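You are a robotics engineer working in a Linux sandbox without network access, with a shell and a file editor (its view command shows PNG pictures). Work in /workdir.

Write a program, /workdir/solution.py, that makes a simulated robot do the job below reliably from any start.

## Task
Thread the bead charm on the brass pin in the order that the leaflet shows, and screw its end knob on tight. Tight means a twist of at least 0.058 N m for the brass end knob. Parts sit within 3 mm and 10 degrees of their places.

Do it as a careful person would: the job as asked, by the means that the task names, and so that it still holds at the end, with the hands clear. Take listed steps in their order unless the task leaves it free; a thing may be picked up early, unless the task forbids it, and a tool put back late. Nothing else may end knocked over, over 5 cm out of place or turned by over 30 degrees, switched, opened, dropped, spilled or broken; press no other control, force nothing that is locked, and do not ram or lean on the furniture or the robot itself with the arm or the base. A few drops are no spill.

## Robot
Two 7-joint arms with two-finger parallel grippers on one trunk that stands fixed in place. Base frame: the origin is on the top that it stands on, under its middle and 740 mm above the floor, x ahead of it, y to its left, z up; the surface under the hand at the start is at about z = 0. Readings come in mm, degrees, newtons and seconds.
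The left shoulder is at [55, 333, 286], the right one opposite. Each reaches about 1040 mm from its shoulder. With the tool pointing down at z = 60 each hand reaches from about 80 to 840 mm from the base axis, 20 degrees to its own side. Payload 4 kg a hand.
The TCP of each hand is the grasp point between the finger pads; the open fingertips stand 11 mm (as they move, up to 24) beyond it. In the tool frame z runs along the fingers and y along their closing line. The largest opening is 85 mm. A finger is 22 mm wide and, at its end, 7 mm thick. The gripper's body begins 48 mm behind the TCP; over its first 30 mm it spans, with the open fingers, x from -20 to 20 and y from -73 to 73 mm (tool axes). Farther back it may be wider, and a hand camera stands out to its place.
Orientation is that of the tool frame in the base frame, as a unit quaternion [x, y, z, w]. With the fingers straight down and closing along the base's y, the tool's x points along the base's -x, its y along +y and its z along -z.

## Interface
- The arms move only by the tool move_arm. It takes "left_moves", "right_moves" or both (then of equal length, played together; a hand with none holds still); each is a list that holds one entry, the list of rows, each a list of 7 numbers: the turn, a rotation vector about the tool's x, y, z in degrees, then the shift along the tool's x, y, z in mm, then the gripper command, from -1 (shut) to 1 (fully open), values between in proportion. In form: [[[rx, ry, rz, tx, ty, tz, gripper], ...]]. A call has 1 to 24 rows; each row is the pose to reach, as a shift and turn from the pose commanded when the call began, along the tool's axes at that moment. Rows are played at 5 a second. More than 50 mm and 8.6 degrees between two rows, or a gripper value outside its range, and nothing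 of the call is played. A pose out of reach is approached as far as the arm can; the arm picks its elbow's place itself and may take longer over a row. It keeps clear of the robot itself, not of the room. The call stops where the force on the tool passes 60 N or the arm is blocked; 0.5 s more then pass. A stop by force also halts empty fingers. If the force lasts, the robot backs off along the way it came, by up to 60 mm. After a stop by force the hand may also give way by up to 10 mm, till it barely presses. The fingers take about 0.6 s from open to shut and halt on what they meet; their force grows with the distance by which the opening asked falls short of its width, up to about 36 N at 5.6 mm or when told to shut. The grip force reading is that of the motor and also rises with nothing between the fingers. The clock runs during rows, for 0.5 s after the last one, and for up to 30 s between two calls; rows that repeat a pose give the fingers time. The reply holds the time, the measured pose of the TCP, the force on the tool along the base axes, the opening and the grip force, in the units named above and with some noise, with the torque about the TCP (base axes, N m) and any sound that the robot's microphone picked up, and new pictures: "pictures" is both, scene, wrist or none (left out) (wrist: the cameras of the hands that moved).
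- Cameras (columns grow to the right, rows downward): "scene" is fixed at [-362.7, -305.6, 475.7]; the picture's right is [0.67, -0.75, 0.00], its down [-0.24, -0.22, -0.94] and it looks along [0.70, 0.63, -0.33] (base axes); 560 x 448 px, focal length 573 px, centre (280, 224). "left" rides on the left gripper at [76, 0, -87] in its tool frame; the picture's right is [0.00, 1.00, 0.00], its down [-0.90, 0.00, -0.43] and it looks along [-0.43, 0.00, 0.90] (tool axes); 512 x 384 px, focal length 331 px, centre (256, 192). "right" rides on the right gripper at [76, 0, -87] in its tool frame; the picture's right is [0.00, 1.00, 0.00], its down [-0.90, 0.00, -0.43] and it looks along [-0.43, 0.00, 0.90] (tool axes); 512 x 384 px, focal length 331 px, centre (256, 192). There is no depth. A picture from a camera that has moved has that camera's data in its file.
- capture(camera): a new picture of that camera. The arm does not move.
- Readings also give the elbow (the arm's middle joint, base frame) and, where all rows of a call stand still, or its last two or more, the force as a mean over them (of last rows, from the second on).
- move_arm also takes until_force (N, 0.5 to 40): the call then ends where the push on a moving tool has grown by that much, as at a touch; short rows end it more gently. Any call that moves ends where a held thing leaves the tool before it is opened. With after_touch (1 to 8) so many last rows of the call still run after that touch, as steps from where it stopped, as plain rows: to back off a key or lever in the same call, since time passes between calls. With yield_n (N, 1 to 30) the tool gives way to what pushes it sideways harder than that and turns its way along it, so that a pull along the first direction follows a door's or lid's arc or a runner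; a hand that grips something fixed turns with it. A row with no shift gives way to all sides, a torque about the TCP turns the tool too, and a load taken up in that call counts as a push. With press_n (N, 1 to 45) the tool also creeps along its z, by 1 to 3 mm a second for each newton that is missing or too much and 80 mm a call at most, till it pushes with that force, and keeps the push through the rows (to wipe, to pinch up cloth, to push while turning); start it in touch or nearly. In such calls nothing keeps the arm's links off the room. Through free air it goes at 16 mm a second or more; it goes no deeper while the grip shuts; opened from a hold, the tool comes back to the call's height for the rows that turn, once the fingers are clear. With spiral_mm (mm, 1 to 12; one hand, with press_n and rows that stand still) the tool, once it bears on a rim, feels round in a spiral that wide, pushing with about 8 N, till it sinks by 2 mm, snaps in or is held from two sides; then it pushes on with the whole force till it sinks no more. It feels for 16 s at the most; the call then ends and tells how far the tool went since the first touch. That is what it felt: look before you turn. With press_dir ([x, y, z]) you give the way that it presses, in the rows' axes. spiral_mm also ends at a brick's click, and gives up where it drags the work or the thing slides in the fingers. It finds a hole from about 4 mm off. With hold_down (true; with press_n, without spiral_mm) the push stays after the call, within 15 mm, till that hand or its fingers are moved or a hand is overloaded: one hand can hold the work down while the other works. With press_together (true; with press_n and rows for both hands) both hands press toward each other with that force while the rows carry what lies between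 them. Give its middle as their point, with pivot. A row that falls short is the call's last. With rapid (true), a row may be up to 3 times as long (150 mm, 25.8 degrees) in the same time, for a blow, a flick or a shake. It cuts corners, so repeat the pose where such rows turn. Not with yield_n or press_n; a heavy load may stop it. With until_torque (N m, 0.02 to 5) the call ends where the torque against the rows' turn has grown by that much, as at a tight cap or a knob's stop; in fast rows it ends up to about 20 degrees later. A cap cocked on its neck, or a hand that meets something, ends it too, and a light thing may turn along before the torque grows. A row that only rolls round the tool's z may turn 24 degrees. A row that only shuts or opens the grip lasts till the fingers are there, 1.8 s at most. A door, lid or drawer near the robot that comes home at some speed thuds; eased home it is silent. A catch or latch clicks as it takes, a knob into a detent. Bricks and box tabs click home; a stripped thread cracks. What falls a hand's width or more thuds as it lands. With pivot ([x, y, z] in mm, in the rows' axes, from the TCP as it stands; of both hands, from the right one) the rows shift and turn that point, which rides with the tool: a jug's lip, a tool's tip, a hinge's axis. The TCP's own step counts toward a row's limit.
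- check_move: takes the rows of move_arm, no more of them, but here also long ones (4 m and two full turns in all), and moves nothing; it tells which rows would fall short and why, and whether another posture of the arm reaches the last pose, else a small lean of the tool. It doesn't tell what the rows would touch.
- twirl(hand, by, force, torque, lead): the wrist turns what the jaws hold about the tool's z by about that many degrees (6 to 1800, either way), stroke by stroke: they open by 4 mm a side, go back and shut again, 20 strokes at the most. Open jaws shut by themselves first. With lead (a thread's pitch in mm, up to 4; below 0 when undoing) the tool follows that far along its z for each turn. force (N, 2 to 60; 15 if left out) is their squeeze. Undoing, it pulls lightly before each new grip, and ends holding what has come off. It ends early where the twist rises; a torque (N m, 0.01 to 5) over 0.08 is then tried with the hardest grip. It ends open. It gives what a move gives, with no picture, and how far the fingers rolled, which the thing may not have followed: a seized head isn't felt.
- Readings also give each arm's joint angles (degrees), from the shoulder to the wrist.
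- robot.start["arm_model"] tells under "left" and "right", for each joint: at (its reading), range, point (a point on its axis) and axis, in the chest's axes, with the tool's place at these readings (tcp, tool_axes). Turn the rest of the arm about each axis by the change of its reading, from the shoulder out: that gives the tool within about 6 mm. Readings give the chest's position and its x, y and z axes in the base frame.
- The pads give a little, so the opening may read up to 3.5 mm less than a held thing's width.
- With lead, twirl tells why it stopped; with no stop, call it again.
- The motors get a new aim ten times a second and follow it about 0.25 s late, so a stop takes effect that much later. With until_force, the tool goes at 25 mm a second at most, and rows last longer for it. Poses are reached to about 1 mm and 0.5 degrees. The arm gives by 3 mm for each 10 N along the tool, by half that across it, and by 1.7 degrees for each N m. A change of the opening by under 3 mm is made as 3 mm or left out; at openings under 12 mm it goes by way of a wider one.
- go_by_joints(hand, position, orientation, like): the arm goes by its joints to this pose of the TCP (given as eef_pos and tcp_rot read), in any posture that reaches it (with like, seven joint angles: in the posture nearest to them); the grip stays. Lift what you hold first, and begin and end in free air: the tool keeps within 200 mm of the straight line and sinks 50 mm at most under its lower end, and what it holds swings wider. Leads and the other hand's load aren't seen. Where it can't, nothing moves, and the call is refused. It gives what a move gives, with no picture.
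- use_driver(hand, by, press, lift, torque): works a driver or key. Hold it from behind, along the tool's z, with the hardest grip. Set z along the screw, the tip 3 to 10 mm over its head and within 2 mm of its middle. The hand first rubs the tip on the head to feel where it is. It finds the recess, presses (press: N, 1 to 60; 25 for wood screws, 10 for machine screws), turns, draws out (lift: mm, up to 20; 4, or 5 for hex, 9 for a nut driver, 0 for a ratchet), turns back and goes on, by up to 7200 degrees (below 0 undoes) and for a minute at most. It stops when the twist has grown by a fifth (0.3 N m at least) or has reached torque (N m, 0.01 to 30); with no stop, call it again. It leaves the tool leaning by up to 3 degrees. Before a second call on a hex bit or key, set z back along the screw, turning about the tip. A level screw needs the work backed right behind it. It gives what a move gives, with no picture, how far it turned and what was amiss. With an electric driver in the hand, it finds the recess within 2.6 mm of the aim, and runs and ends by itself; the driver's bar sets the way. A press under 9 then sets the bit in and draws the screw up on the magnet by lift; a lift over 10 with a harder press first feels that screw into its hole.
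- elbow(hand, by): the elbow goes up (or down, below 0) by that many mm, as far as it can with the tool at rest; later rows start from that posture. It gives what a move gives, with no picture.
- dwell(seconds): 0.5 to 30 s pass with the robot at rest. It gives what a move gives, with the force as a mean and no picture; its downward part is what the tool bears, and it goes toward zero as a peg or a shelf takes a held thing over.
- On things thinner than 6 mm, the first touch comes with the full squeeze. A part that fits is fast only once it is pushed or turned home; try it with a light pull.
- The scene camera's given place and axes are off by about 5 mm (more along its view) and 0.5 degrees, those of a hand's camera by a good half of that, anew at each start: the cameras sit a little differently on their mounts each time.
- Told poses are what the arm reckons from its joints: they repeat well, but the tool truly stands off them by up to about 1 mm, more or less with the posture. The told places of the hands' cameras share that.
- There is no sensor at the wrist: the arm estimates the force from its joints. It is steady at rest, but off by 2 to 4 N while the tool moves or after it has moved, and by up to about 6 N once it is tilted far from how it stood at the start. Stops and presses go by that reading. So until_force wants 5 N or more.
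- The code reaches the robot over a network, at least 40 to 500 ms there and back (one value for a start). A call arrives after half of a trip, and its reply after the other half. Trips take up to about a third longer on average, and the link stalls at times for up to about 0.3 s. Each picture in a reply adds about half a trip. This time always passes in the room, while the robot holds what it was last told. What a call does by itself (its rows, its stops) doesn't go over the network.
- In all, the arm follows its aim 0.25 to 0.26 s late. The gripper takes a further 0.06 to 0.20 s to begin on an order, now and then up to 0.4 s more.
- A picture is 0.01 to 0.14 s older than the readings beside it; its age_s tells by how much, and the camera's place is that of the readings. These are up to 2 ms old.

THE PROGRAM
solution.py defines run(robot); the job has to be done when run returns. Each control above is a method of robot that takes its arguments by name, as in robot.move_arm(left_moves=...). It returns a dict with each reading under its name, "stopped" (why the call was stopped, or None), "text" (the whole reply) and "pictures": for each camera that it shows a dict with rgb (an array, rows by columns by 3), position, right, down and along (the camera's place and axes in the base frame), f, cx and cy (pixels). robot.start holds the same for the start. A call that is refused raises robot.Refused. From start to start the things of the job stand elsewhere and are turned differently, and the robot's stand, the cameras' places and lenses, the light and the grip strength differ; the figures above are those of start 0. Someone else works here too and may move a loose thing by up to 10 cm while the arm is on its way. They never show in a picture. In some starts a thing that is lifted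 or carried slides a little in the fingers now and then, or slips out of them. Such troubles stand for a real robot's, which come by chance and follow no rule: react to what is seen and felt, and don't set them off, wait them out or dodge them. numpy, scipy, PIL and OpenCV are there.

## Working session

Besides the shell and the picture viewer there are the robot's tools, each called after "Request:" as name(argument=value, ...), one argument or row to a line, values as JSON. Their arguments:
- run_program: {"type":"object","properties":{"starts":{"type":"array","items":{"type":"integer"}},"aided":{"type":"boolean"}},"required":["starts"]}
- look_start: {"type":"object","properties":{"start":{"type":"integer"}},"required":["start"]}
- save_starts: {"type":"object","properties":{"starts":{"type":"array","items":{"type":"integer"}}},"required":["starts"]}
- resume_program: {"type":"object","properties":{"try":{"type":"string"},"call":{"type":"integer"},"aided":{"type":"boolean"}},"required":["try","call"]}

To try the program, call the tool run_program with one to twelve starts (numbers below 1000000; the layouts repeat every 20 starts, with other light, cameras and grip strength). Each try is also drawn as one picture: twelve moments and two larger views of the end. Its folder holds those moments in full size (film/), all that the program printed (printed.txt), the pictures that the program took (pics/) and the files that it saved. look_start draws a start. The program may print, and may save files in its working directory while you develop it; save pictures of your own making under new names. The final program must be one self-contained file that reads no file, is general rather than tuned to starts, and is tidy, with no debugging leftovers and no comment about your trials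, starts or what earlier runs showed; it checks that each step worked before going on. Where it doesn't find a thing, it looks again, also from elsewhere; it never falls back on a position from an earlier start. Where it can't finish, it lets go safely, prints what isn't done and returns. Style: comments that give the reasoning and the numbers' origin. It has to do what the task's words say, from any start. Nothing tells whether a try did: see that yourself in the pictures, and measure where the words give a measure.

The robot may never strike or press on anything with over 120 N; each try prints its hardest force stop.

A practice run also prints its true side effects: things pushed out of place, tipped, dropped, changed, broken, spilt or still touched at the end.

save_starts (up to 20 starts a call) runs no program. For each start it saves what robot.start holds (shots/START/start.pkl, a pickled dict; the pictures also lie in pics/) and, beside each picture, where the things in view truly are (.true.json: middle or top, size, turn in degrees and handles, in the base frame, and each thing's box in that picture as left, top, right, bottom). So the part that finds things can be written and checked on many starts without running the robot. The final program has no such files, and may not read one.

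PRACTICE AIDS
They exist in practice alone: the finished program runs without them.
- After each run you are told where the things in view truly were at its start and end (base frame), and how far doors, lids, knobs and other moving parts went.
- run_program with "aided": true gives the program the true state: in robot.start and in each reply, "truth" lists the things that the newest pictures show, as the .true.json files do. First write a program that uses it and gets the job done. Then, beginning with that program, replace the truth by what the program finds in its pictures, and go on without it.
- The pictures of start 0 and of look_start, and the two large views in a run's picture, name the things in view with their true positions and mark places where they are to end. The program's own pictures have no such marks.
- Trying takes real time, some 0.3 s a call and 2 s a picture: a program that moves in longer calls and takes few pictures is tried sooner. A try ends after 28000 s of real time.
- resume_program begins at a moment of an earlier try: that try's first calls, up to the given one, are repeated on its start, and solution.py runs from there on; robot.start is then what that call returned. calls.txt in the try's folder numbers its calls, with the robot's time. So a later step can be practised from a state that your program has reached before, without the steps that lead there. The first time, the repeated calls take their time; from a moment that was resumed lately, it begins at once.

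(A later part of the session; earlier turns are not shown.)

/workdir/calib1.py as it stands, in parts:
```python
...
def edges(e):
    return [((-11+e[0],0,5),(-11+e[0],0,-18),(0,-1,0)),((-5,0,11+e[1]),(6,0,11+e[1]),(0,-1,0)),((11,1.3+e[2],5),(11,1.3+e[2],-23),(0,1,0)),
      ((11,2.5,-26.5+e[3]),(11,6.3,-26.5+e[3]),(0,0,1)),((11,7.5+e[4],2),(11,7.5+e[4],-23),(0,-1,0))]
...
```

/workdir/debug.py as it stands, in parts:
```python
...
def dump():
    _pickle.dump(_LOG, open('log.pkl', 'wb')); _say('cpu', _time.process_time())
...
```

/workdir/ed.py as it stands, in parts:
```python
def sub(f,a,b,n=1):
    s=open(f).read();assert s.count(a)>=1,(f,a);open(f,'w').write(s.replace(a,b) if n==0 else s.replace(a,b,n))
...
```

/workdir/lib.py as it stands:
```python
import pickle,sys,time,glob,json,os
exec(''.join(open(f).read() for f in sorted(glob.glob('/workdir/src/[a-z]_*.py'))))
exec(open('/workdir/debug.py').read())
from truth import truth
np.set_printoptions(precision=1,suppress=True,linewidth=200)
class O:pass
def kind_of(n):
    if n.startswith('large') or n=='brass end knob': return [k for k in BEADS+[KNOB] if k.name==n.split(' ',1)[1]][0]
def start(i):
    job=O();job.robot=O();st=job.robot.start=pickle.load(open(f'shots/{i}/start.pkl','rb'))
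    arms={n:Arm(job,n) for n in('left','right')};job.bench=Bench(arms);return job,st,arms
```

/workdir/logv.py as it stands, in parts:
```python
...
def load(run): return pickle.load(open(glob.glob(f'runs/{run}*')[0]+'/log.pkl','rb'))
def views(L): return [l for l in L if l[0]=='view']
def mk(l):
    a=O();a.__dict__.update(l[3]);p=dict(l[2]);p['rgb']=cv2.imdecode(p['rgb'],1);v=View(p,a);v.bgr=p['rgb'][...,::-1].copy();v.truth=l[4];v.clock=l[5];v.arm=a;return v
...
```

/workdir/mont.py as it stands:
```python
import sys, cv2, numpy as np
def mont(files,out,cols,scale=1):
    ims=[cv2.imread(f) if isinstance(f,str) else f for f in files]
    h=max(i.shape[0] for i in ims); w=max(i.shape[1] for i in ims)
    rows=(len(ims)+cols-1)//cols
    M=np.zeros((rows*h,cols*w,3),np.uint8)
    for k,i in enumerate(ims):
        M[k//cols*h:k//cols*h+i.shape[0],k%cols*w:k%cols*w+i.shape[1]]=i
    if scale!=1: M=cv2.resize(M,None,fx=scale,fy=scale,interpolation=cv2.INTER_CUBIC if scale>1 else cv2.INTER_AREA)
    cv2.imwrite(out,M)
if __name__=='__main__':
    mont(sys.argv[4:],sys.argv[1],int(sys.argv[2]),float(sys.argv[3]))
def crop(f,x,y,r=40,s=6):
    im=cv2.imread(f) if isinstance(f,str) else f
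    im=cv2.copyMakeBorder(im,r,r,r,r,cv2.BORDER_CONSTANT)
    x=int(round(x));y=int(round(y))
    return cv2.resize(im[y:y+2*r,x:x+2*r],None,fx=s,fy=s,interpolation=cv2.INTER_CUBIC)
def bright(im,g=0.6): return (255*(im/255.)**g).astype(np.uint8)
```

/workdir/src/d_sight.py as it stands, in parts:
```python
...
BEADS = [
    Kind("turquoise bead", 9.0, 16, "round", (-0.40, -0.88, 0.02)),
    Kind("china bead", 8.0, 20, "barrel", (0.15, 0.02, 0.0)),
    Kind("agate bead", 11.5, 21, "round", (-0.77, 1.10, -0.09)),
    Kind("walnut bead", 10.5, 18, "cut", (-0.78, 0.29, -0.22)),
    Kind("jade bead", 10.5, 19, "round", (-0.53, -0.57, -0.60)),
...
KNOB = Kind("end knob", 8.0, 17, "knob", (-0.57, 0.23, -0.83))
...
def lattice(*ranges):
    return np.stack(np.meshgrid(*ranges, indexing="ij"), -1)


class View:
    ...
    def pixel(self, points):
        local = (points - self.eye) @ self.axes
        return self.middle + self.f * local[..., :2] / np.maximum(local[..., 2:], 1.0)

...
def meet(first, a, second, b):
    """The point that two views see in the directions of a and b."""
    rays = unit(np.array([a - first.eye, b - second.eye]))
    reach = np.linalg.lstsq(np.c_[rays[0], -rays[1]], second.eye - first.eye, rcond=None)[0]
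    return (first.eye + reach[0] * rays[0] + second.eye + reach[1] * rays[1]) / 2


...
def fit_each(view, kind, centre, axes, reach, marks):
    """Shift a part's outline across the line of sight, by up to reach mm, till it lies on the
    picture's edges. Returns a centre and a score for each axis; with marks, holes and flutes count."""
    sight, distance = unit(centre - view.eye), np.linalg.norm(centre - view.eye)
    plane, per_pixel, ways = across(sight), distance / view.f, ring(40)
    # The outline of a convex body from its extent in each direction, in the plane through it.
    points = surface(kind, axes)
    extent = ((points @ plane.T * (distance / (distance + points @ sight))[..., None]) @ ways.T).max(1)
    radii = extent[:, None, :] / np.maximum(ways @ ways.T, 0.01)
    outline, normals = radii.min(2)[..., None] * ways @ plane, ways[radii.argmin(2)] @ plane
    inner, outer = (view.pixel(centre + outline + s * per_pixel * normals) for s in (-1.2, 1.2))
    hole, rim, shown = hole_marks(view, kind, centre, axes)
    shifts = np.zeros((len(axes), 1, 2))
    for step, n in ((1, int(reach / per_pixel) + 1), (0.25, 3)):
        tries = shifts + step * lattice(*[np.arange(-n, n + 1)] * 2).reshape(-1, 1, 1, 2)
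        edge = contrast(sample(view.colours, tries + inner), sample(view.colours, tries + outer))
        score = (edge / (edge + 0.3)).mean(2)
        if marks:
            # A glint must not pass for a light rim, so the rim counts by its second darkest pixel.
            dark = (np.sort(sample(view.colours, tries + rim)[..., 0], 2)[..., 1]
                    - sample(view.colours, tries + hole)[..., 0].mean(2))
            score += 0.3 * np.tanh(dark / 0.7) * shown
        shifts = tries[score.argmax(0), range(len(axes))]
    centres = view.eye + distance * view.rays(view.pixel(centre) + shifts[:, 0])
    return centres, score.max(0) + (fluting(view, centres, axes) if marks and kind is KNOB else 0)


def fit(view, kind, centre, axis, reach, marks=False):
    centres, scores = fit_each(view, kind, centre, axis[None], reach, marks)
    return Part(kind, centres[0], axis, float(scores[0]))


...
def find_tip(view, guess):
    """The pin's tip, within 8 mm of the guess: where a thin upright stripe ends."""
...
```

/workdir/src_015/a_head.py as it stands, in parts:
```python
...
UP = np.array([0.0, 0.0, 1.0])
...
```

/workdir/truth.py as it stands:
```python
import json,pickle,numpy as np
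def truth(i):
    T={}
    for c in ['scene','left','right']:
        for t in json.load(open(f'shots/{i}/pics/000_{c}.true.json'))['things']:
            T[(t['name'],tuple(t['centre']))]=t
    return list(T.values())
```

```bash
cd /workdir; grep -nE "aim|met|RETRY|view|grasp|close" runs/021_start31/notes.txt | sed -n 1,90p | cut -c1-260; cat logv.py
```

```text
1:[38] #17 view 0 left
2:[42] #19 view 1 left
3:[46] #21 view 2 left
4:[50] #23 view 3 left
5:[50] survey [322. 182.] 446.00 [517.00 -0.01] [0.21 0.03 0.13] 2 0 [<china [373.  429.1  10. ]  s=0.76> <end [219.2 -52.3   8.5]  s=0.77> <quartz [278.4  74.4  21. ]  s=0.85> <obsidian [309.3 327.6   7.5]  s=1.00> <agate [405.7 225.3  10.5]  s=1.07> <walnut 
8:[50] grasp left None <[296.3 -27.5  26.   90.    0. ] off [ 0.  0. 18.] up 0 room 13.0 True>
9:[84] #25 view 4 left
10:[84] close [<turquoise [296.7 -28.    7.7]  s=0.96>] 0.70 1
12:[101] #34 view 5 left
13:[101] #35 view 6 right
14:[101] aim [321.95 181.9  191.2 ] [<turquoise [322.8 182.  191.1]  s=0.72> <turquoise [322.1 181.6 190.2]  s=0.72>] [[320.78 183.23 162.32] [320.   181.89 162.99]]
15:[101] met [322.44 181.32 190.28] [320.35 183.24 162.4 ] [2.04 2.06] [-0.58  0.49 18.93] [ 0.  0. 18.]
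18:[111] #43 view 7 right
22:[111] grasp left None <[373.  418.6  28.2  90.   30. ] off [ 0.   0.  21.1] up 30 room 5.7 False>
23:[122] #47 view 8 left
24:[122] close [<china [371.6 428.8   9.6]  s=0.66>] 0.31 1
27:[142] grasp left None <[312.8 -87.6  26.   80.    0. ] off [ 0.  0. 16.] up 0 room 24.0 True>
28:[147] #60 view 9 left
29:[147] close [<china [313.2 -87.3  10.2]  s=0.64>] 0.49 1
31:[165] #69 view 10 left
32:[165] #70 view 11 right
33:[165] aim [320.29 182.39 190.5 ] [<china [321.1 181.9 190.8]  s=0.70> <china [317.6 182.2 190.4]  s=0.48>] [[320.85 183.35 162.34] [319.6  183.29 162.63]]
34:[165] met [319.33 181.52 190.5 ] [320.22 183.43 162.56] [0.20 -2.04] [-0.86 -0.96 15.99] [ 0.  0. 16.]
36:[166] #72 view 12 left
37:[166] #73 view 13 right
38:[166] aim [320.   183.85 195.6 ] [<china [320.4 183.6 195.8]  s=0.71> <china [317.4 183.6 195.3]  s=0.49>] [[320.35 183.36 162.34] [319.6  183.29 162.63]]
39:[166] met [318.93 183.13 195.31] [319.97 183.45 162.56] [0.02 -2.16] [-0.72 -1.08 16.3 ] [ 0.  0. 16.]
41:[167] #75 view 14 left
42:[167] #76 view 15 right
43:[167] aim [320.79 183.27 200.6 ] [<china [321.2 183.  200.8]  s=0.71> <china [318.  183.  200.3]  s=0.48>] [[320.61 183.36 162.33] [319.6  183.29 162.63]]
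44:[167] met [319.61 182.51 200.28] [320.1  183.44 162.55] [0.56 -1.57] [-0.77 -1.17 16.32] [ 0.  0. 16.]
46:[167] RETRY china bead it cannot be lined up with the pin
48:[181] grasp left None <[311.3 -87.4  26.  270.    0. ] off [ 0.  0. 16.] up 0 room 24.0 True>
49:[185] #86 view 16 left
50:[185] close [<china [312.5 -88.2  10.4]  s=0.69>] 0.99 1
52:[198] #94 view 17 left
53:[198] #95 view 18 right
54:[198] aim [320.1  182.45 190.  ] [<china [320.8 182.5 189.9]  s=0.72> <china [317.8 182.2 189.8]  s=0.49>] [[320.61 183.56 162.21] [319.85 183.21 162.4 ]]
55:[198] met [319.29 182.24 189.75] [320.22 183.56 162.25] [0.16 -2.04] [-0.22 -0.81 16.25] [ 0.  0. 16.]
57:[199] #97 view 19 left
58:[199] #98 view 20 right
59:[199] aim [320.62 183.98 195.4 ] [<china [321.2 183.5 195.7]  s=0.71> <china [318.1 183.8 195.2]  s=0.50>] [[320.85 183.34 162.34] [319.85 183.21 162.4 ]]
60:[199] met [319.66 183.06 195.3 ] [320.35 183.32 162.35] [0.33 -1.77] [-0.91 -0.96 16.1 ] [ 0.  0. 16.]
62:[200] #100 view 21 left
63:[200] #101 view 22 right
64:[200] aim [320.78 182.28 201.  ] [<china [321.2 182.2 201.1]  s=0.71> <china [318.2 182.  200.4]  s=0.47>] [[320.61 183.36 162.33] [319.85 183.31 162.63]]
65:[200] met [319.73 181.59 200.45] [320.22 183.46 162.56] [0.62 -1.64] [-0.7  -1.05 16.55] [ 0.  0. 16.]
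67:[200] RETRY china bead it cannot be lined up with the pin
69:[215] grasp left None <[312.3 -87.6  26.  270.    0. ] off [ 0.  0. 16.] up 0 room 24.0 True>
70:[219] #111 view 23 left
71:[219] close [<china [313.1 -87.5   9.9]  s=0.66>] 1.08 1
73:[233] #119 view 24 left
74:[233] #120 view 25 right
75:[233] aim [320.2  183.35 190.4 ] [<china [320.8 182.7 190.9]  s=0.70> <china [318.1 183.2 190.5]  s=0.50>] [[320.6  183.34 162.34] [320.1  183.22 162.39]]
76:[233] met [319.48 182.36 190.64] [320.35 183.32 162.34] [0.16 -1.98] [-0.99 -0.72 15.76] [ 0.  0. 16.]
78:[234] #122 view 26 left
79:[234] #123 view 27 right
80:[234] aim [320.1  183.65 195.7 ] [<china [321.  182.8 196.3]  s=0.69> <china [318.2 183.5 195.8]  s=0.50>] [[320.85 183.35 162.34] [320.1  183.22 162.39]]
81:[234] met [319.61 182.45 195.98] [320.47 183.32 162.34] [0.10 -1.92] [-1.2  -0.49 15.72] [ 0.  0. 16.]
83:[235] #125 view 28 left
84:[235] #126 view 29 right
85:[235] aim [320.79 182.47 200.6 ] [<china [321.3 182.1 200.9]  s=0.70> <china [318.1 182.3 200.5]  s=0.49>] [[320.61 183.36 162.33] [320.1  183.22 162.39]]
86:[235] met [319.76 181.68 200.56] [320.35 183.34 162.33] [0.74 -1.97] [-0.79 -1.02 16.04] [ 0.  0. 16.]
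88:[235] RETRY china bead it cannot be lined up with the pin
90:[250] grasp left None <[311.3 -88.   26.  270.    0. ] off [ 0.  0. 16.] up 0 room 24.0 True>
91:[253] #136 view 30 left
92:[253] close [<china [313.  -89.   10.5]  s=0.65>] 1.21 1
94:[267] #144 view 31 left
95:[267] #145 view 32 right
96:[267] aim [320.28 183.82 190.2 ] [<china [320.9 184.  190. ]  s=0.71> <china [317.9 183.3 189. ]  s=0.47>] [[320.61 183.56 162.21] [319.85 183.22 162.4 ]]
97:[267] met [319.44 183.13 188.98] [320.22 183.56 162.25] [0.33 -1.92] [-0.7  -0.84 17.22] [ 0.  0. 16.]
99:[268] #147 view 33 left
100:[268] #148 view 34 right
101:[268] aim [319.88 182.62 195.9 ] [<china [320.4 183.1 195.6]  s=0.71> <china [317.2 182.1 194.5]  s=0.46>] [[320.6  183.36 162.33] [319.85 183.22 162.4 ]]
102:[268] met [318.82 182.05 194.42] [320.22 183.34 162.35] [-0.16 -2.66] [-0.58 -1.06 17.48] [ 0.  0. 16.]
104:[269] #150 view 35 left
105:[269] #151 view 36 right
106:[269] aim [320.71 183.43 200.4 ] [<china [321.6 183.7 200.2]  s=0.70> <china [318.2 183.  199.1]  s=0.47>] [[320.85 183.36 162.33] [319.85 183.22 162.4 ]]
107:[269] met [319.87 182.78 199.11] [320.35 183.34 162.35] [0.70 -1.68] [-0.64 -0.85 17.29] [ 0.  0. 16.]
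109:[269] RETRY china bead it cannot be lined up with the pin
111:[284] grasp left None <[311.8 -87.   26.  270.    0. ] off [ 0.  0. 16.] up 0 room 24.0 True>
112:[288] #161 view 37 left
113:[288] close [<china [312.9 -86.7   9.8]  s=0.66>] 1.14 1
115:[302] #169 view 38 left
116:[302] #170 view 39 right
117:[302] aim [320.55 182.29 190.9 ] [<china [321.3 181.9 191.2]  s=0.70> <china [318.4 182.1 190.7]  s=0.48>] [[320.85 183.34 162.34] [319.85 183.21 162.4 ]]
118:[302] met [319.88 181.43 190.81] [320.35 183.31 162.34] [0.47 -1.46] [-0.86 -0.68 16.08] [ 0.  0. 16.]
120:[303] #172 view 40 left
121:[303] #173 view 41 right
122:[303] aim [320.77 183.88 194.7 ] [<china [321.1 183.2 195.2]  s=0.70> <china [318.3 183.7 194.6]  s=0.50>] [[320.6  183.35 162.34] [319.85 183.21 162.4 ]]
from lib import *
from mont import mont,crop,bright
def load(run): return pickle.load(open(glob.glob(f'runs/{run}*')[0]+'/log.pkl','rb'))
def views(L): return [l for l in L if l[0]=='view']
def mk(l):
    a=O();a.__dict__.update(l[3]);p=dict(l[2]);p['rgb']=cv2.imdecode(p['rgb'],1);v=View(p,a);v.bgr=p['rgb'][...,::-1].copy();v.truth=l[4];v.clock=l[5];v.arm=a;return v
if __name__=='__main__':
    V=views(load(sys.argv[1]));ims=[bright(mk(V[int(k)]).bgr,.8) for k in sys.argv[2:]]
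    mont(ims,'v/l.png',min(3,len(ims)))
```

```bash
cd /workdir && grep -nE "aim|met|RETRY|view" runs/021_start33/notes.txt | sed -n 8,50p | cut -c1-260; for s in 28 30 31 32 33 34; do echo "== $s"; grep -E "ELBOW|SWING|search|heard|twist|release|left the tool|cpu|cost" runs/021_start$s/notes.txt | cut -c1-220; done
```

```text
13:[108] #35 view 6 right
14:[108] aim [322.18 233.57 190.96] [<turquoise [322.2 234.5 190. ]  s=0.71> <turquoise [323.9 233.7 191.3]  s=0.75>] [[319.99 233.39 162.68] [321.25 233.05 163.24]]
15:[108] met [322.98 235.41 190.85] [320.6  233.68 163.  ] [2.19 2.63] [ 5.83  0.8  18.91] [ 4.    0.   19.14]
18:[121] #43 view 7 right
23:[128] #46 view 8 left
26:[143] #54 view 9 left
27:[143] #55 view 10 right
28:[143] aim [320.95 233.   190.6 ] [<china [320.4 232.4 191. ]  s=0.64> <china [320.2 233.2 191.4]  s=0.53>] [[319.85 233.55 163.06] [321.6  233.76 163.01]]
29:[143] met [320.31 232.82 191.53] [320.73 233.62 163.07] [0.55 -1.39] [-0.18 -0.63 15.07] [ 0.  0. 16.]
31:[145] #57 view 11 left
32:[145] #58 view 12 right
33:[145] aim [320.85 233.7  196.9 ] [<china [320.1 233.1 197.3]  s=0.63> <china [320.  233.8 197.5]  s=0.55>] [[319.6  233.55 163.06] [321.59 233.76 163.01]]
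34:[145] met [320.08 233.35 197.59] [320.6  233.62 163.06] [0.53 -1.59] [-0.35 -0.76 15.31] [ 0.  0. 16.]
36:[147] #60 view 13 left
37:[147] #61 view 14 right
38:[147] aim [320.56 233.55 201.4 ] [<china [319.9 233.1 201.7]  s=0.62> <china [319.6 233.6 201.9]  s=0.54>] [[319.85 233.57 163.05] [321.59 233.76 163.01]]
39:[147] met [319.79 233.28 201.93] [320.73 233.64 163.06] [0.09 -1.98] [-0.27 -0.78 15.48] [ 0.  0. 16.]
41:[147] RETRY china bead it cannot be lined up with the pin
44:[168] #71 view 15 left
47:[184] #79 view 16 left
48:[184] #80 view 17 right
49:[184] aim [321.42 233.72 190.7 ] [<china [321.1 232.2 191.9]  s=0.63> <china [324.3 234.5 193.3]  s=0.57>] [[319.85 233.55 163.07] [321.35 233.74 163.01]]
50:[184] met [322.74 233.55 193.5 ] [320.6  233.6  163.07] [1.29 2.99] [-0.17  1.32 13.21] [ 0.  0. 16.]
52:[186] #82 view 18 left
53:[186] #83 view 19 right
54:[186] aim [320.22 233.92 196.8 ] [<china [320.  232.1 198.2]  s=0.61> <china [323.1 234.6 199.4]  s=0.54>] [[319.61 233.32 163.18] [321.35 233.74 163.01]]
55:[186] met [321.55 233.37 199.68] [320.49 233.36 163.16] [0.41 1.72] [-0.54  1.34 13.12] [ 0.  0. 16.]
58:[199] #91 view 20 right
63:[206] #94 view 21 left
67:[212] #96 view 22 left
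70:[227] #104 view 23 left
71:[227] #105 view 24 right
72:[227] aim [321.1 233.3 191. ] [<agate [320.9 233.1 191.2]  s=0.75> <agate [322.5 233.6 191.9]  s=0.80>] [[319.98 233.67 162.97] [321.49 233.43 163.16]]
73:[227] met [321.68 233.71 191.89] [320.72 233.76 163.03] [0.93 0.99] [ 0.41  0.58 14.61] [ 0.   0.  15.5]
76:[238] #111 view 25 right
81:[252] #115 view 26 left
84:[273] #124 view 27 left
85:[273] #125 view 28 right
86:[273] aim [320.5  233.62 191.47] [<walnut [320.1 234.4 189.5]  s=0.55> <walnut [321.9 233.9 192.2]  s=0.67>] [[319.73 233.57 163.29] [320.97 233.77 163.05]]
87:[273] met [320.86 238.64 191.11] [320.36 233.47 163.19] [0.42 0.93] [10.08  0.36 16.49] [ 5.76  0.   19.06]
90:[286] #133 view 29 right
95:[295] #136 view 30 left
98:[312] #144 view 31 left
== 28
[51] cost 0.61 0.91 143 21
[51] cost 0.62 0.92 141 22
[529] #214 twirl: fingers rolled: 71.0 | stopped: the twist at the wrist rose to the torque asked for [319.6, 282.4, 183.4] 24.8
[543] #216 twirl: fingers rolled: 2.0 | stopped: the twist at the wrist rose to the torque asked for [319.8, 282.8, 183.1] 24.8
[557] cpu 57.498267336
== 30
[51] cost 1.06 1.17 138 18
[51] cost 1.17 1.24 136 19
[321] release [220.27 -85.    29.37 180.    25.  ]
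[321] #173 move_arm: stopped in row 1 (left hand): the held thing left the tool; the commanded pose is now the measured one [366.9, 164.5, 83.7] 0.0
[321] RETRY end knob the left arm did not get through: stopped in row 1 (left hand): the held thing left the tool; the commanded pose is now the measured one
[348] search [<end [357.9 164.2   8.5]  s=0.74>] 2 0
[376] release [220.27 -85.    29.37 180.    25.  ]
[607] #251 twirl: fingers rolled: 71.0 | stopped: the twist at the wrist rose to the torque asked for [320.6, 182.7, 182.0] 25.3
[622] #253 twirl: fingers rolled: 3.0 | stopped: the twist at the wrist rose to the torque asked for [320.1, 183.1, 181.9] 24.9
[637] cpu 79.932385086
== 31
[50] cost 0.66 0.94 141 21
[50] cost 0.70 0.99 140 21
[130] release [310.17 -98.37  29.24  80.    30.  ]
[171] release [312. -88.  27. 270.   0.]
[204] release [312. -88.  27. 270.   0.]
[239] release [312. -88.  27. 270.   0.]
[274] release [312. -88.  27. 270.   0.]
[307] release [312. -88.  27. 270.   0.]
[341] release [312. -88.  27. 270.   0.]
[484] #292 move_arm: stopped in row 1 (left hand): the held thing left the tool; the commanded pose is now the measured one [433.2, 160.7, 101.5] 0.0
[484] RETRY amber bead the left arm did not get through: stopped in row 1 (left hand): the held thing left the tool; the commanded pose is now the measured one
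[507] search [<amber [496.9  74.7   9. ]  s=0.78>] 2 0
[551] release [323.4  -74.41  26.46  50.   -45.  ]
[586] release [323.42 -78.42  26.62  40.   -44.  ]
[917] #443 twirl: fingers rolled: 71.0 | stopped: the twist at the wrist rose to the torque asked for [321.1, 184.6, 183.0] 24.8
[932] #445 twirl: fingers rolled: 2.0 | stopped: the twist at the wrist rose to the torque asked for [320.4, 184.1, 182.6] 24.8
[947] cpu 112.527066928
== 32
[54] cost 0.62 0.91 143 25
[54] cost 0.69 0.97 139 25
[339] release [212.03 -84.81  28.54 260.   -10.  ]
[574] #224 twirl: fingers rolled: 71.0 | stopped: the twist at the wrist rose to the torque asked for [319.2, 182.4, 181.6] 25.2
[589] #226 twirl: fingers rolled: 2.0 | stopped: the twist at the wrist rose to the torque asked for [320.6, 183.9, 181.9] 24.7
[606] cpu 62.233994833
== 33
[54] cost 0.76 1.05 139 18
[54] cost 0.91 1.16 136 19
[152] release [382. -37.  27. 270.   0.]
[622] #244 twirl: fingers rolled: 71.0 | stopped: the twist at the wrist rose to the torque asked for [320.0, 233.9, 182.1] 24.8
[637] #246 twirl: fingers rolled: 2.0 | stopped: the twist at the wrist rose to the torque asked for [320.0, 233.5, 181.8] 25.2
[654] cpu 66.095297622
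== 34
[54] cost 0.49 0.82 143 22
[54] cost 0.46 0.78 141 22
[575] #217 twirl: fingers rolled: 71.0 | stopped: the twist at the wrist rose to the torque asked for [319.2, 181.2, 182.6] 25.0
[589] #219 twirl: fingers rolled: 2.0 | stopped: the twist at the wrist rose to the torque asked for [320.0, 182.2, 182.5] 25.0
[606] cpu 58.945895284
```

```bash
cd /workdir && cat mont.py lib.py; cat > cz.py <<'E'
from logv import *
# crops round the held bead in side views
def show(run,ids,out='v/l.png',half=45,zoom=4):
    V=views(load(run));ims=[]
    for k in ids:
        v=mk(V[k]); t=[t for t in v.truth if 'china' in t['name']]
        c=np.array(t[0]['centre'],float) if t else None
        if c is None: print('no truth',k); continue
        p=v.pixel(c); x,y=np.int32(p)
        im=v.bgr[max(y-half,0):y+half,max(x-half,0):x+half]
        ims.append(cv2.resize(im,None,fx=zoom,fy=zoom,interpolation=cv2.INTER_CUBIC))
        print(k,c,t[0].get('tilt'))
    return ims
ims=show('021_start31',[11,13,10])+show('021_start33',[10,17,9])
mont(ims,'v/l.png',3)
E
python3 cz.py
```

```text
import sys, cv2, numpy as np
def mont(files,out,cols,scale=1):
    ims=[cv2.imread(f) if isinstance(f,str) else f for f in files]
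    h=max(i.shape[0] for i in ims); w=max(i.shape[1] for i in ims)
    rows=(len(ims)+cols-1)//cols
    M=np.zeros((rows*h,cols*w,3),np.uint8)
    for k,i in enumerate(ims):
        M[k//cols*h:k//cols*h+i.shape[0],k%cols*w:k%cols*w+i.shape[1]]=i
    if scale!=1: M=cv2.resize(M,None,fx=scale,fy=scale,interpolation=cv2.INTER_CUBIC if scale>1 else cv2.INTER_AREA)
    cv2.imwrite(out,M)
if __name__=='__main__':
    mont(sys.argv[4:],sys.argv[1],int(sys.argv[2]),float(sys.argv[3]))
def crop(f,x,y,r=40,s=6):
    im=cv2.imread(f) if isinstance(f,str) else f
    im=cv2.copyMakeBorder(im,r,r,r,r,cv2.BORDER_CONSTANT)
    x=int(round(x));y=int(round(y))
    return cv2.resize(im[y:y+2*r,x:x+2*r],None,fx=s,fy=s,interpolation=cv2.INTER_CUBIC)
def bright(im,g=0.6): return (255*(im/255.)**g).astype(np.uint8)
import pickle,sys,time,glob,json,os
exec(''.join(open(f).read() for f in sorted(glob.glob('/workdir/src/[a-z]_*.py'))))
exec(open('/workdir/debug.py').read())
from truth import truth
np.set_printoptions(precision=1,suppress=True,linewidth=200)
class O:pass
def kind_of(n):
    if n.startswith('large') or n=='brass end knob': return [k for k in BEADS+[KNOB] if k.name==n.split(' ',1)[1]][0]
def start(i):
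    job=O();job.robot=O();st=job.robot.start=pickle.load(open(f'shots/{i}/start.pkl','rb'))
    arms={n:Arm(job,n) for n in('left','right')};job.bench=Bench(arms);return job,st,arms
11 [320. 181. 191.] 179
13 [320. 182. 196.] 180
10 [320. 181. 191.] 179
10 [321. 232. 191.] 0
17 [321. 233. 194.] 0
9 [321. 232. 191.] 0
```

View /workdir/v/l.png

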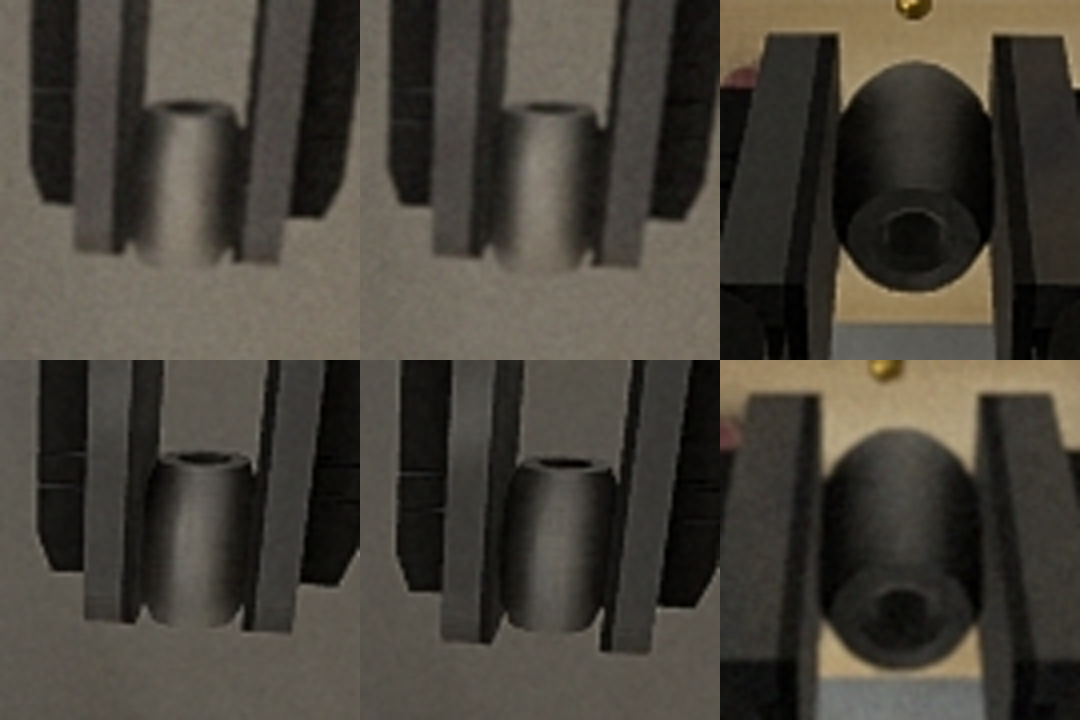

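```bash
cd /workdir && cat ed.py && python3 - <<'E'
from ed import *
sub(D,'''    """Shift a part's outline across the line of sight, by up to reach mm, till it lies on the
    picture's edges. Returns a centre and a score for each axis; with marks, holes and flutes count."""''',
'''    """Shift a part's outline by up to reach mm (one figure, or one for sideways and one for up
    and down) till it lies on the picture's edges. Returns a centre and a score for each axis.
    With marks, the bore and the knob's flutes count too."""''')
sub(D,'''    for step, n in ((1, int(reach / per_pixel) + 1), (0.25, 3)):
        tries = shifts + step * lattice(*[np.arange(-n, n + 1)] * 2).reshape(-1, 1, 1, 2)
''','''    for step, counts in ((1, np.ceil(np.ones(2) * reach / per_pixel)), (0.25, (3, 3))):
        tries = shifts + step * lattice(*[np.arange(-n, n + 1) for n in counts]).reshape(-1, 1, 1, 2)
''')
E
cat > at.py <<'E'
from logv import *
import re
rows=[]
for run in sorted(glob.glob('runs/01[3-9]_*')+glob.glob('runs/02*')):
    try: L=pickle.load(open(run+'/log.pkl','rb'))
    except Exception: continue
    last=[]
    for l in L:
        if l[0]=='view': last=(last+[l])[-2:]
        if l[0]=='note' and l[1]=='aim':
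            m=re.match(r'aim \[(.*?)\] \[<(\w+)',l[2]); guess=np.array(m[1].split(),float); kind=[k for k in BEADS+[KNOB] if k.name.startswith(m[2])][0]
            own,side=mk(last[0]),mk(last[1])
            if not own.truth: continue
            tr=[t for t in own.truth+side.truth if t['name'].endswith(kind.name)]; pin=[t for t in own.truth+side.truth if 'pin' in t['name'] and 'spindle' not in t['name']]
            if not tr or not pin: continue
            tp=np.array([*pin[0]['centre'][:2],163.])
            tips=[find_tip(v,tp) for v in (own,side)]
            if any(t is None for t in tips): print(run,'no tip');continue
            tip=meet(own,tips[0],side,tips[1])
            old=[fit(v,kind,guess,UP,7) for v in (own,side)]
            near=fit(own,kind,guess,UP,(2,7))
            far=fit(side,kind,guess+[tips[1][0]+near.centre[0]-tips[0][0]-guess[0],0,0],UP,(0,7))
            co=meet(own,old[0].centre,side,old[1].centre); cn=meet(own,near.centre,side,far.centre)
            t=np.array(tr[0]['centre'])-tp
            rows.append((run[5:],m[2],*(co-tip-t),*(cn-tip-t),near.score,far.score,tips[1][0]-tips[0][0],(own.frame.T@(near.centre-own.tcp))[1],tip[2]))
pickle.dump(rows,open('at.pkl','wb'))
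for k in sorted({r[1] for r in rows}):
    a=np.array([r[2:] for r in rows if r[1]==k])
    with np.printoptions(precision=2): print(k,len(a),'\n mean',a.mean(0),'\n sd  ',a.std(0),'\n min ',a.min(0),'\n max ',a.max(0))
E
python3 at.py
```

```text
def sub(f,a,b,n=1):
    s=open(f).read();assert s.count(a)>=1,(f,a);open(f,'w').write(s.replace(a,b) if n==0 else s.replace(a,b,n))
def cut(f,a,b,new):
    s=open(f).read();i=s.index(a);j=s.index(b,i);open(f,'w').write(s[:i]+new+s[j:])
A,B,C,D,E,F='src/a_head.py src/b_arm.py src/c_bench.py src/d_sight.py src/e_plan.py src/f_job.py'.split()
agate 19 
 mean [ -0.05  -0.01  -0.08  -0.05  -0.    -0.07   0.74   0.78  -0.1    0.19 162.72] 
 sd   [0.31 0.4  0.32 0.32 0.37 0.32 0.04 0.02 1.08 0.75 0.51] 
 min  [ -0.57  -0.86  -0.49  -0.61  -0.78  -0.53   0.66   0.73  -1.99  -1.16 161.75] 
 max  [  0.49   0.64   0.48   0.53   0.62   0.49   0.8    0.81   1.51   1.46 163.64]
amber 19 
 mean [  0.13  -0.27  -0.08   0.19  -0.29  -0.1    0.67   0.73  -0.22   0.38 162.75] 
 sd   [0.39 0.37 0.34 0.42 0.39 0.33 0.04 0.03 1.1  0.78 0.52] 
 min  [ -0.44  -1.29  -0.63  -0.42  -1.42  -0.58   0.6    0.69  -1.73  -1.07 161.75] 
 max  [  0.79   0.52   0.6    1.05   0.56   0.61   0.76   0.78   1.77   1.51 164.04]
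china 45 
 mean [ -0.46  -0.09   0.01   0.14  -0.07  -0.03   0.65   0.48  -0.17   0.27 162.69] 
 sd   [0.88 0.39 0.36 0.42 0.4  0.33 0.07 0.04 1.1  0.67 0.38] 
 min  [ -1.86  -1.13  -0.53  -0.69  -1.12  -0.55   0.47   0.41  -1.74  -1.41 161.92] 
 max  [  1.49   0.76   0.66   0.91   0.87   0.5    0.72   0.56   2.25   1.48 163.43]
end 39 
 mean [ -0.14   0.22   0.26  -0.34   0.21   0.28   0.68   0.73  -1.44   0.24 163.32] 
 sd   [0.54 0.66 0.56 0.91 0.78 0.59 0.08 0.06 1.48 0.57 0.51] 
 min  [ -2.33  -2.    -0.97  -4.12  -3.46  -1.26   0.57   0.53  -6.02  -1.18 161.91] 
 max  [  0.59   1.32   1.17   0.48   1.3    1.19   0.81   0.77   1.5    1.59 163.86]
jade 19 
 mean [ -0.09  -0.08  -0.18  -0.1   -0.09  -0.19   0.73   0.76  -0.16   0.23 162.81] 
 sd   [0.27 0.38 0.32 0.29 0.37 0.33 0.04 0.02 1.05 0.89 0.56] 
 min  [ -0.48  -0.84  -0.73  -0.45  -0.82  -0.78   0.65   0.72  -1.71  -1.56 161.7 ] 
 max  [  0.63   0.56   0.46   0.65   0.57   0.45   0.81   0.8    2.     1.6  163.84]
obsidian 18 
 mean [ -0.06  -0.34   0.15  -0.2   -0.36   0.16   0.73   0.73  -0.55   0.17 162.65] 
 sd   [0.65 1.64 0.63 1.15 1.69 0.65 0.04 0.09 1.68 0.77 0.73] 
 min  [ -2.37  -6.92  -0.59  -4.74  -7.18  -0.55   0.64   0.36  -6.05  -1.06 160.36] 
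 max  [  0.66   0.79   2.46   0.66   0.79   2.58   0.81   0.79   1.76   1.61 163.55]
turquoise 19 
 mean [  0.08   0.09  -0.16   0.08   0.08  -0.16   0.72   0.75  -0.11   0.18 162.83] 
 sd   [0.31 0.43 0.34 0.3  0.43 0.34 0.04 0.02 1.02 0.75 0.5 ] 
 min  [ -0.48  -0.71  -0.71  -0.5   -0.63  -0.71   0.64   0.72  -1.48  -1.13 161.82] 
 max  [  0.51   1.32   0.43   0.5    1.3    0.42   0.77   0.78   1.51   1.59 164.01]
walnut 21 
 mean [ -0.23   0.31  -0.22  -0.3    0.28  -0.25   0.63   0.7   -0.31   0.15 162.72] 
 sd   [0.47 1.81 0.74 0.78 1.84 0.74 0.04 0.06 1.42 0.88 0.82] 
 min  [ -1.82  -6.54  -1.13  -3.54  -6.7   -1.16   0.55   0.47  -4.95  -1.37 160.  ] 
 max  [  0.55   2.83   2.49   0.54   2.79   2.41   0.71   0.74   2.01   1.69 164.07]
```

```bash
cd /workdir && python3 - <<'E'
import pickle,numpy as np
np.set_printoptions(precision=1,suppress=True,linewidth=200)
for r in pickle.load(open('at.pkl','rb')):
    a=np.array(r[2:])
    if np.abs(a[3:6]).max()>1.25 or abs(a[8])>2.3: print(r[0],r[1],a)
E
```

```text
013_start3 amber [  0.   -1.3   0.1  -0.   -1.4   0.1   0.7   0.7  -1.7   0.8 162.6]
013_start9 walnut [  0.3   2.8  -0.8   0.3   2.8  -0.9   0.7   0.7  -0.1  -1.2 164.1]
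015_start20 walnut [ -0.3   1.2  -0.9  -0.2   1.3  -0.8   0.6   0.7  -1.   -1.4 163.5]
015_start24 walnut [ -1.8  -6.5   2.5  -3.5  -6.7   2.4   0.6   0.5  -4.9   1.5 160. ]
015_start25 walnut [  0.2   1.8  -0.4   0.2   1.8  -0.4   0.6   0.7  -0.5   0.3 163.2]
018_start20 end [ -1.9  -2.    0.4  -4.1  -3.5  -1.3   0.7   0.5  -6.    0.7 163.1]
018_start20 end [  0.4   1.3   0.6   0.5   1.3   0.5   0.6   0.8  -2.    0.4 163.7]
019_start25 obsidian [ -2.4  -6.9   2.5  -4.7  -7.2   2.6   0.8   0.4  -6.    0.4 160.4]
020_start27 end [ -2.3  -0.5   0.1  -3.9  -1.   -0.4   0.7   0.5  -5.2   0.9 162. ]
021_start28 walnut [ -0.3  -1.1  -0.5  -0.1  -1.3  -0.8   0.6   0.7   1.   -0.9 162. ]
021_start33 walnut [ -0.6   2.1  -1.   -0.6   1.9  -1.    0.5   0.7   1.5  -0.4 163.1]
021_start34 turquoise [  0.1   1.3  -0.7  -0.    1.3  -0.7   0.8   0.8   0.7  -0.7 164. ]
```

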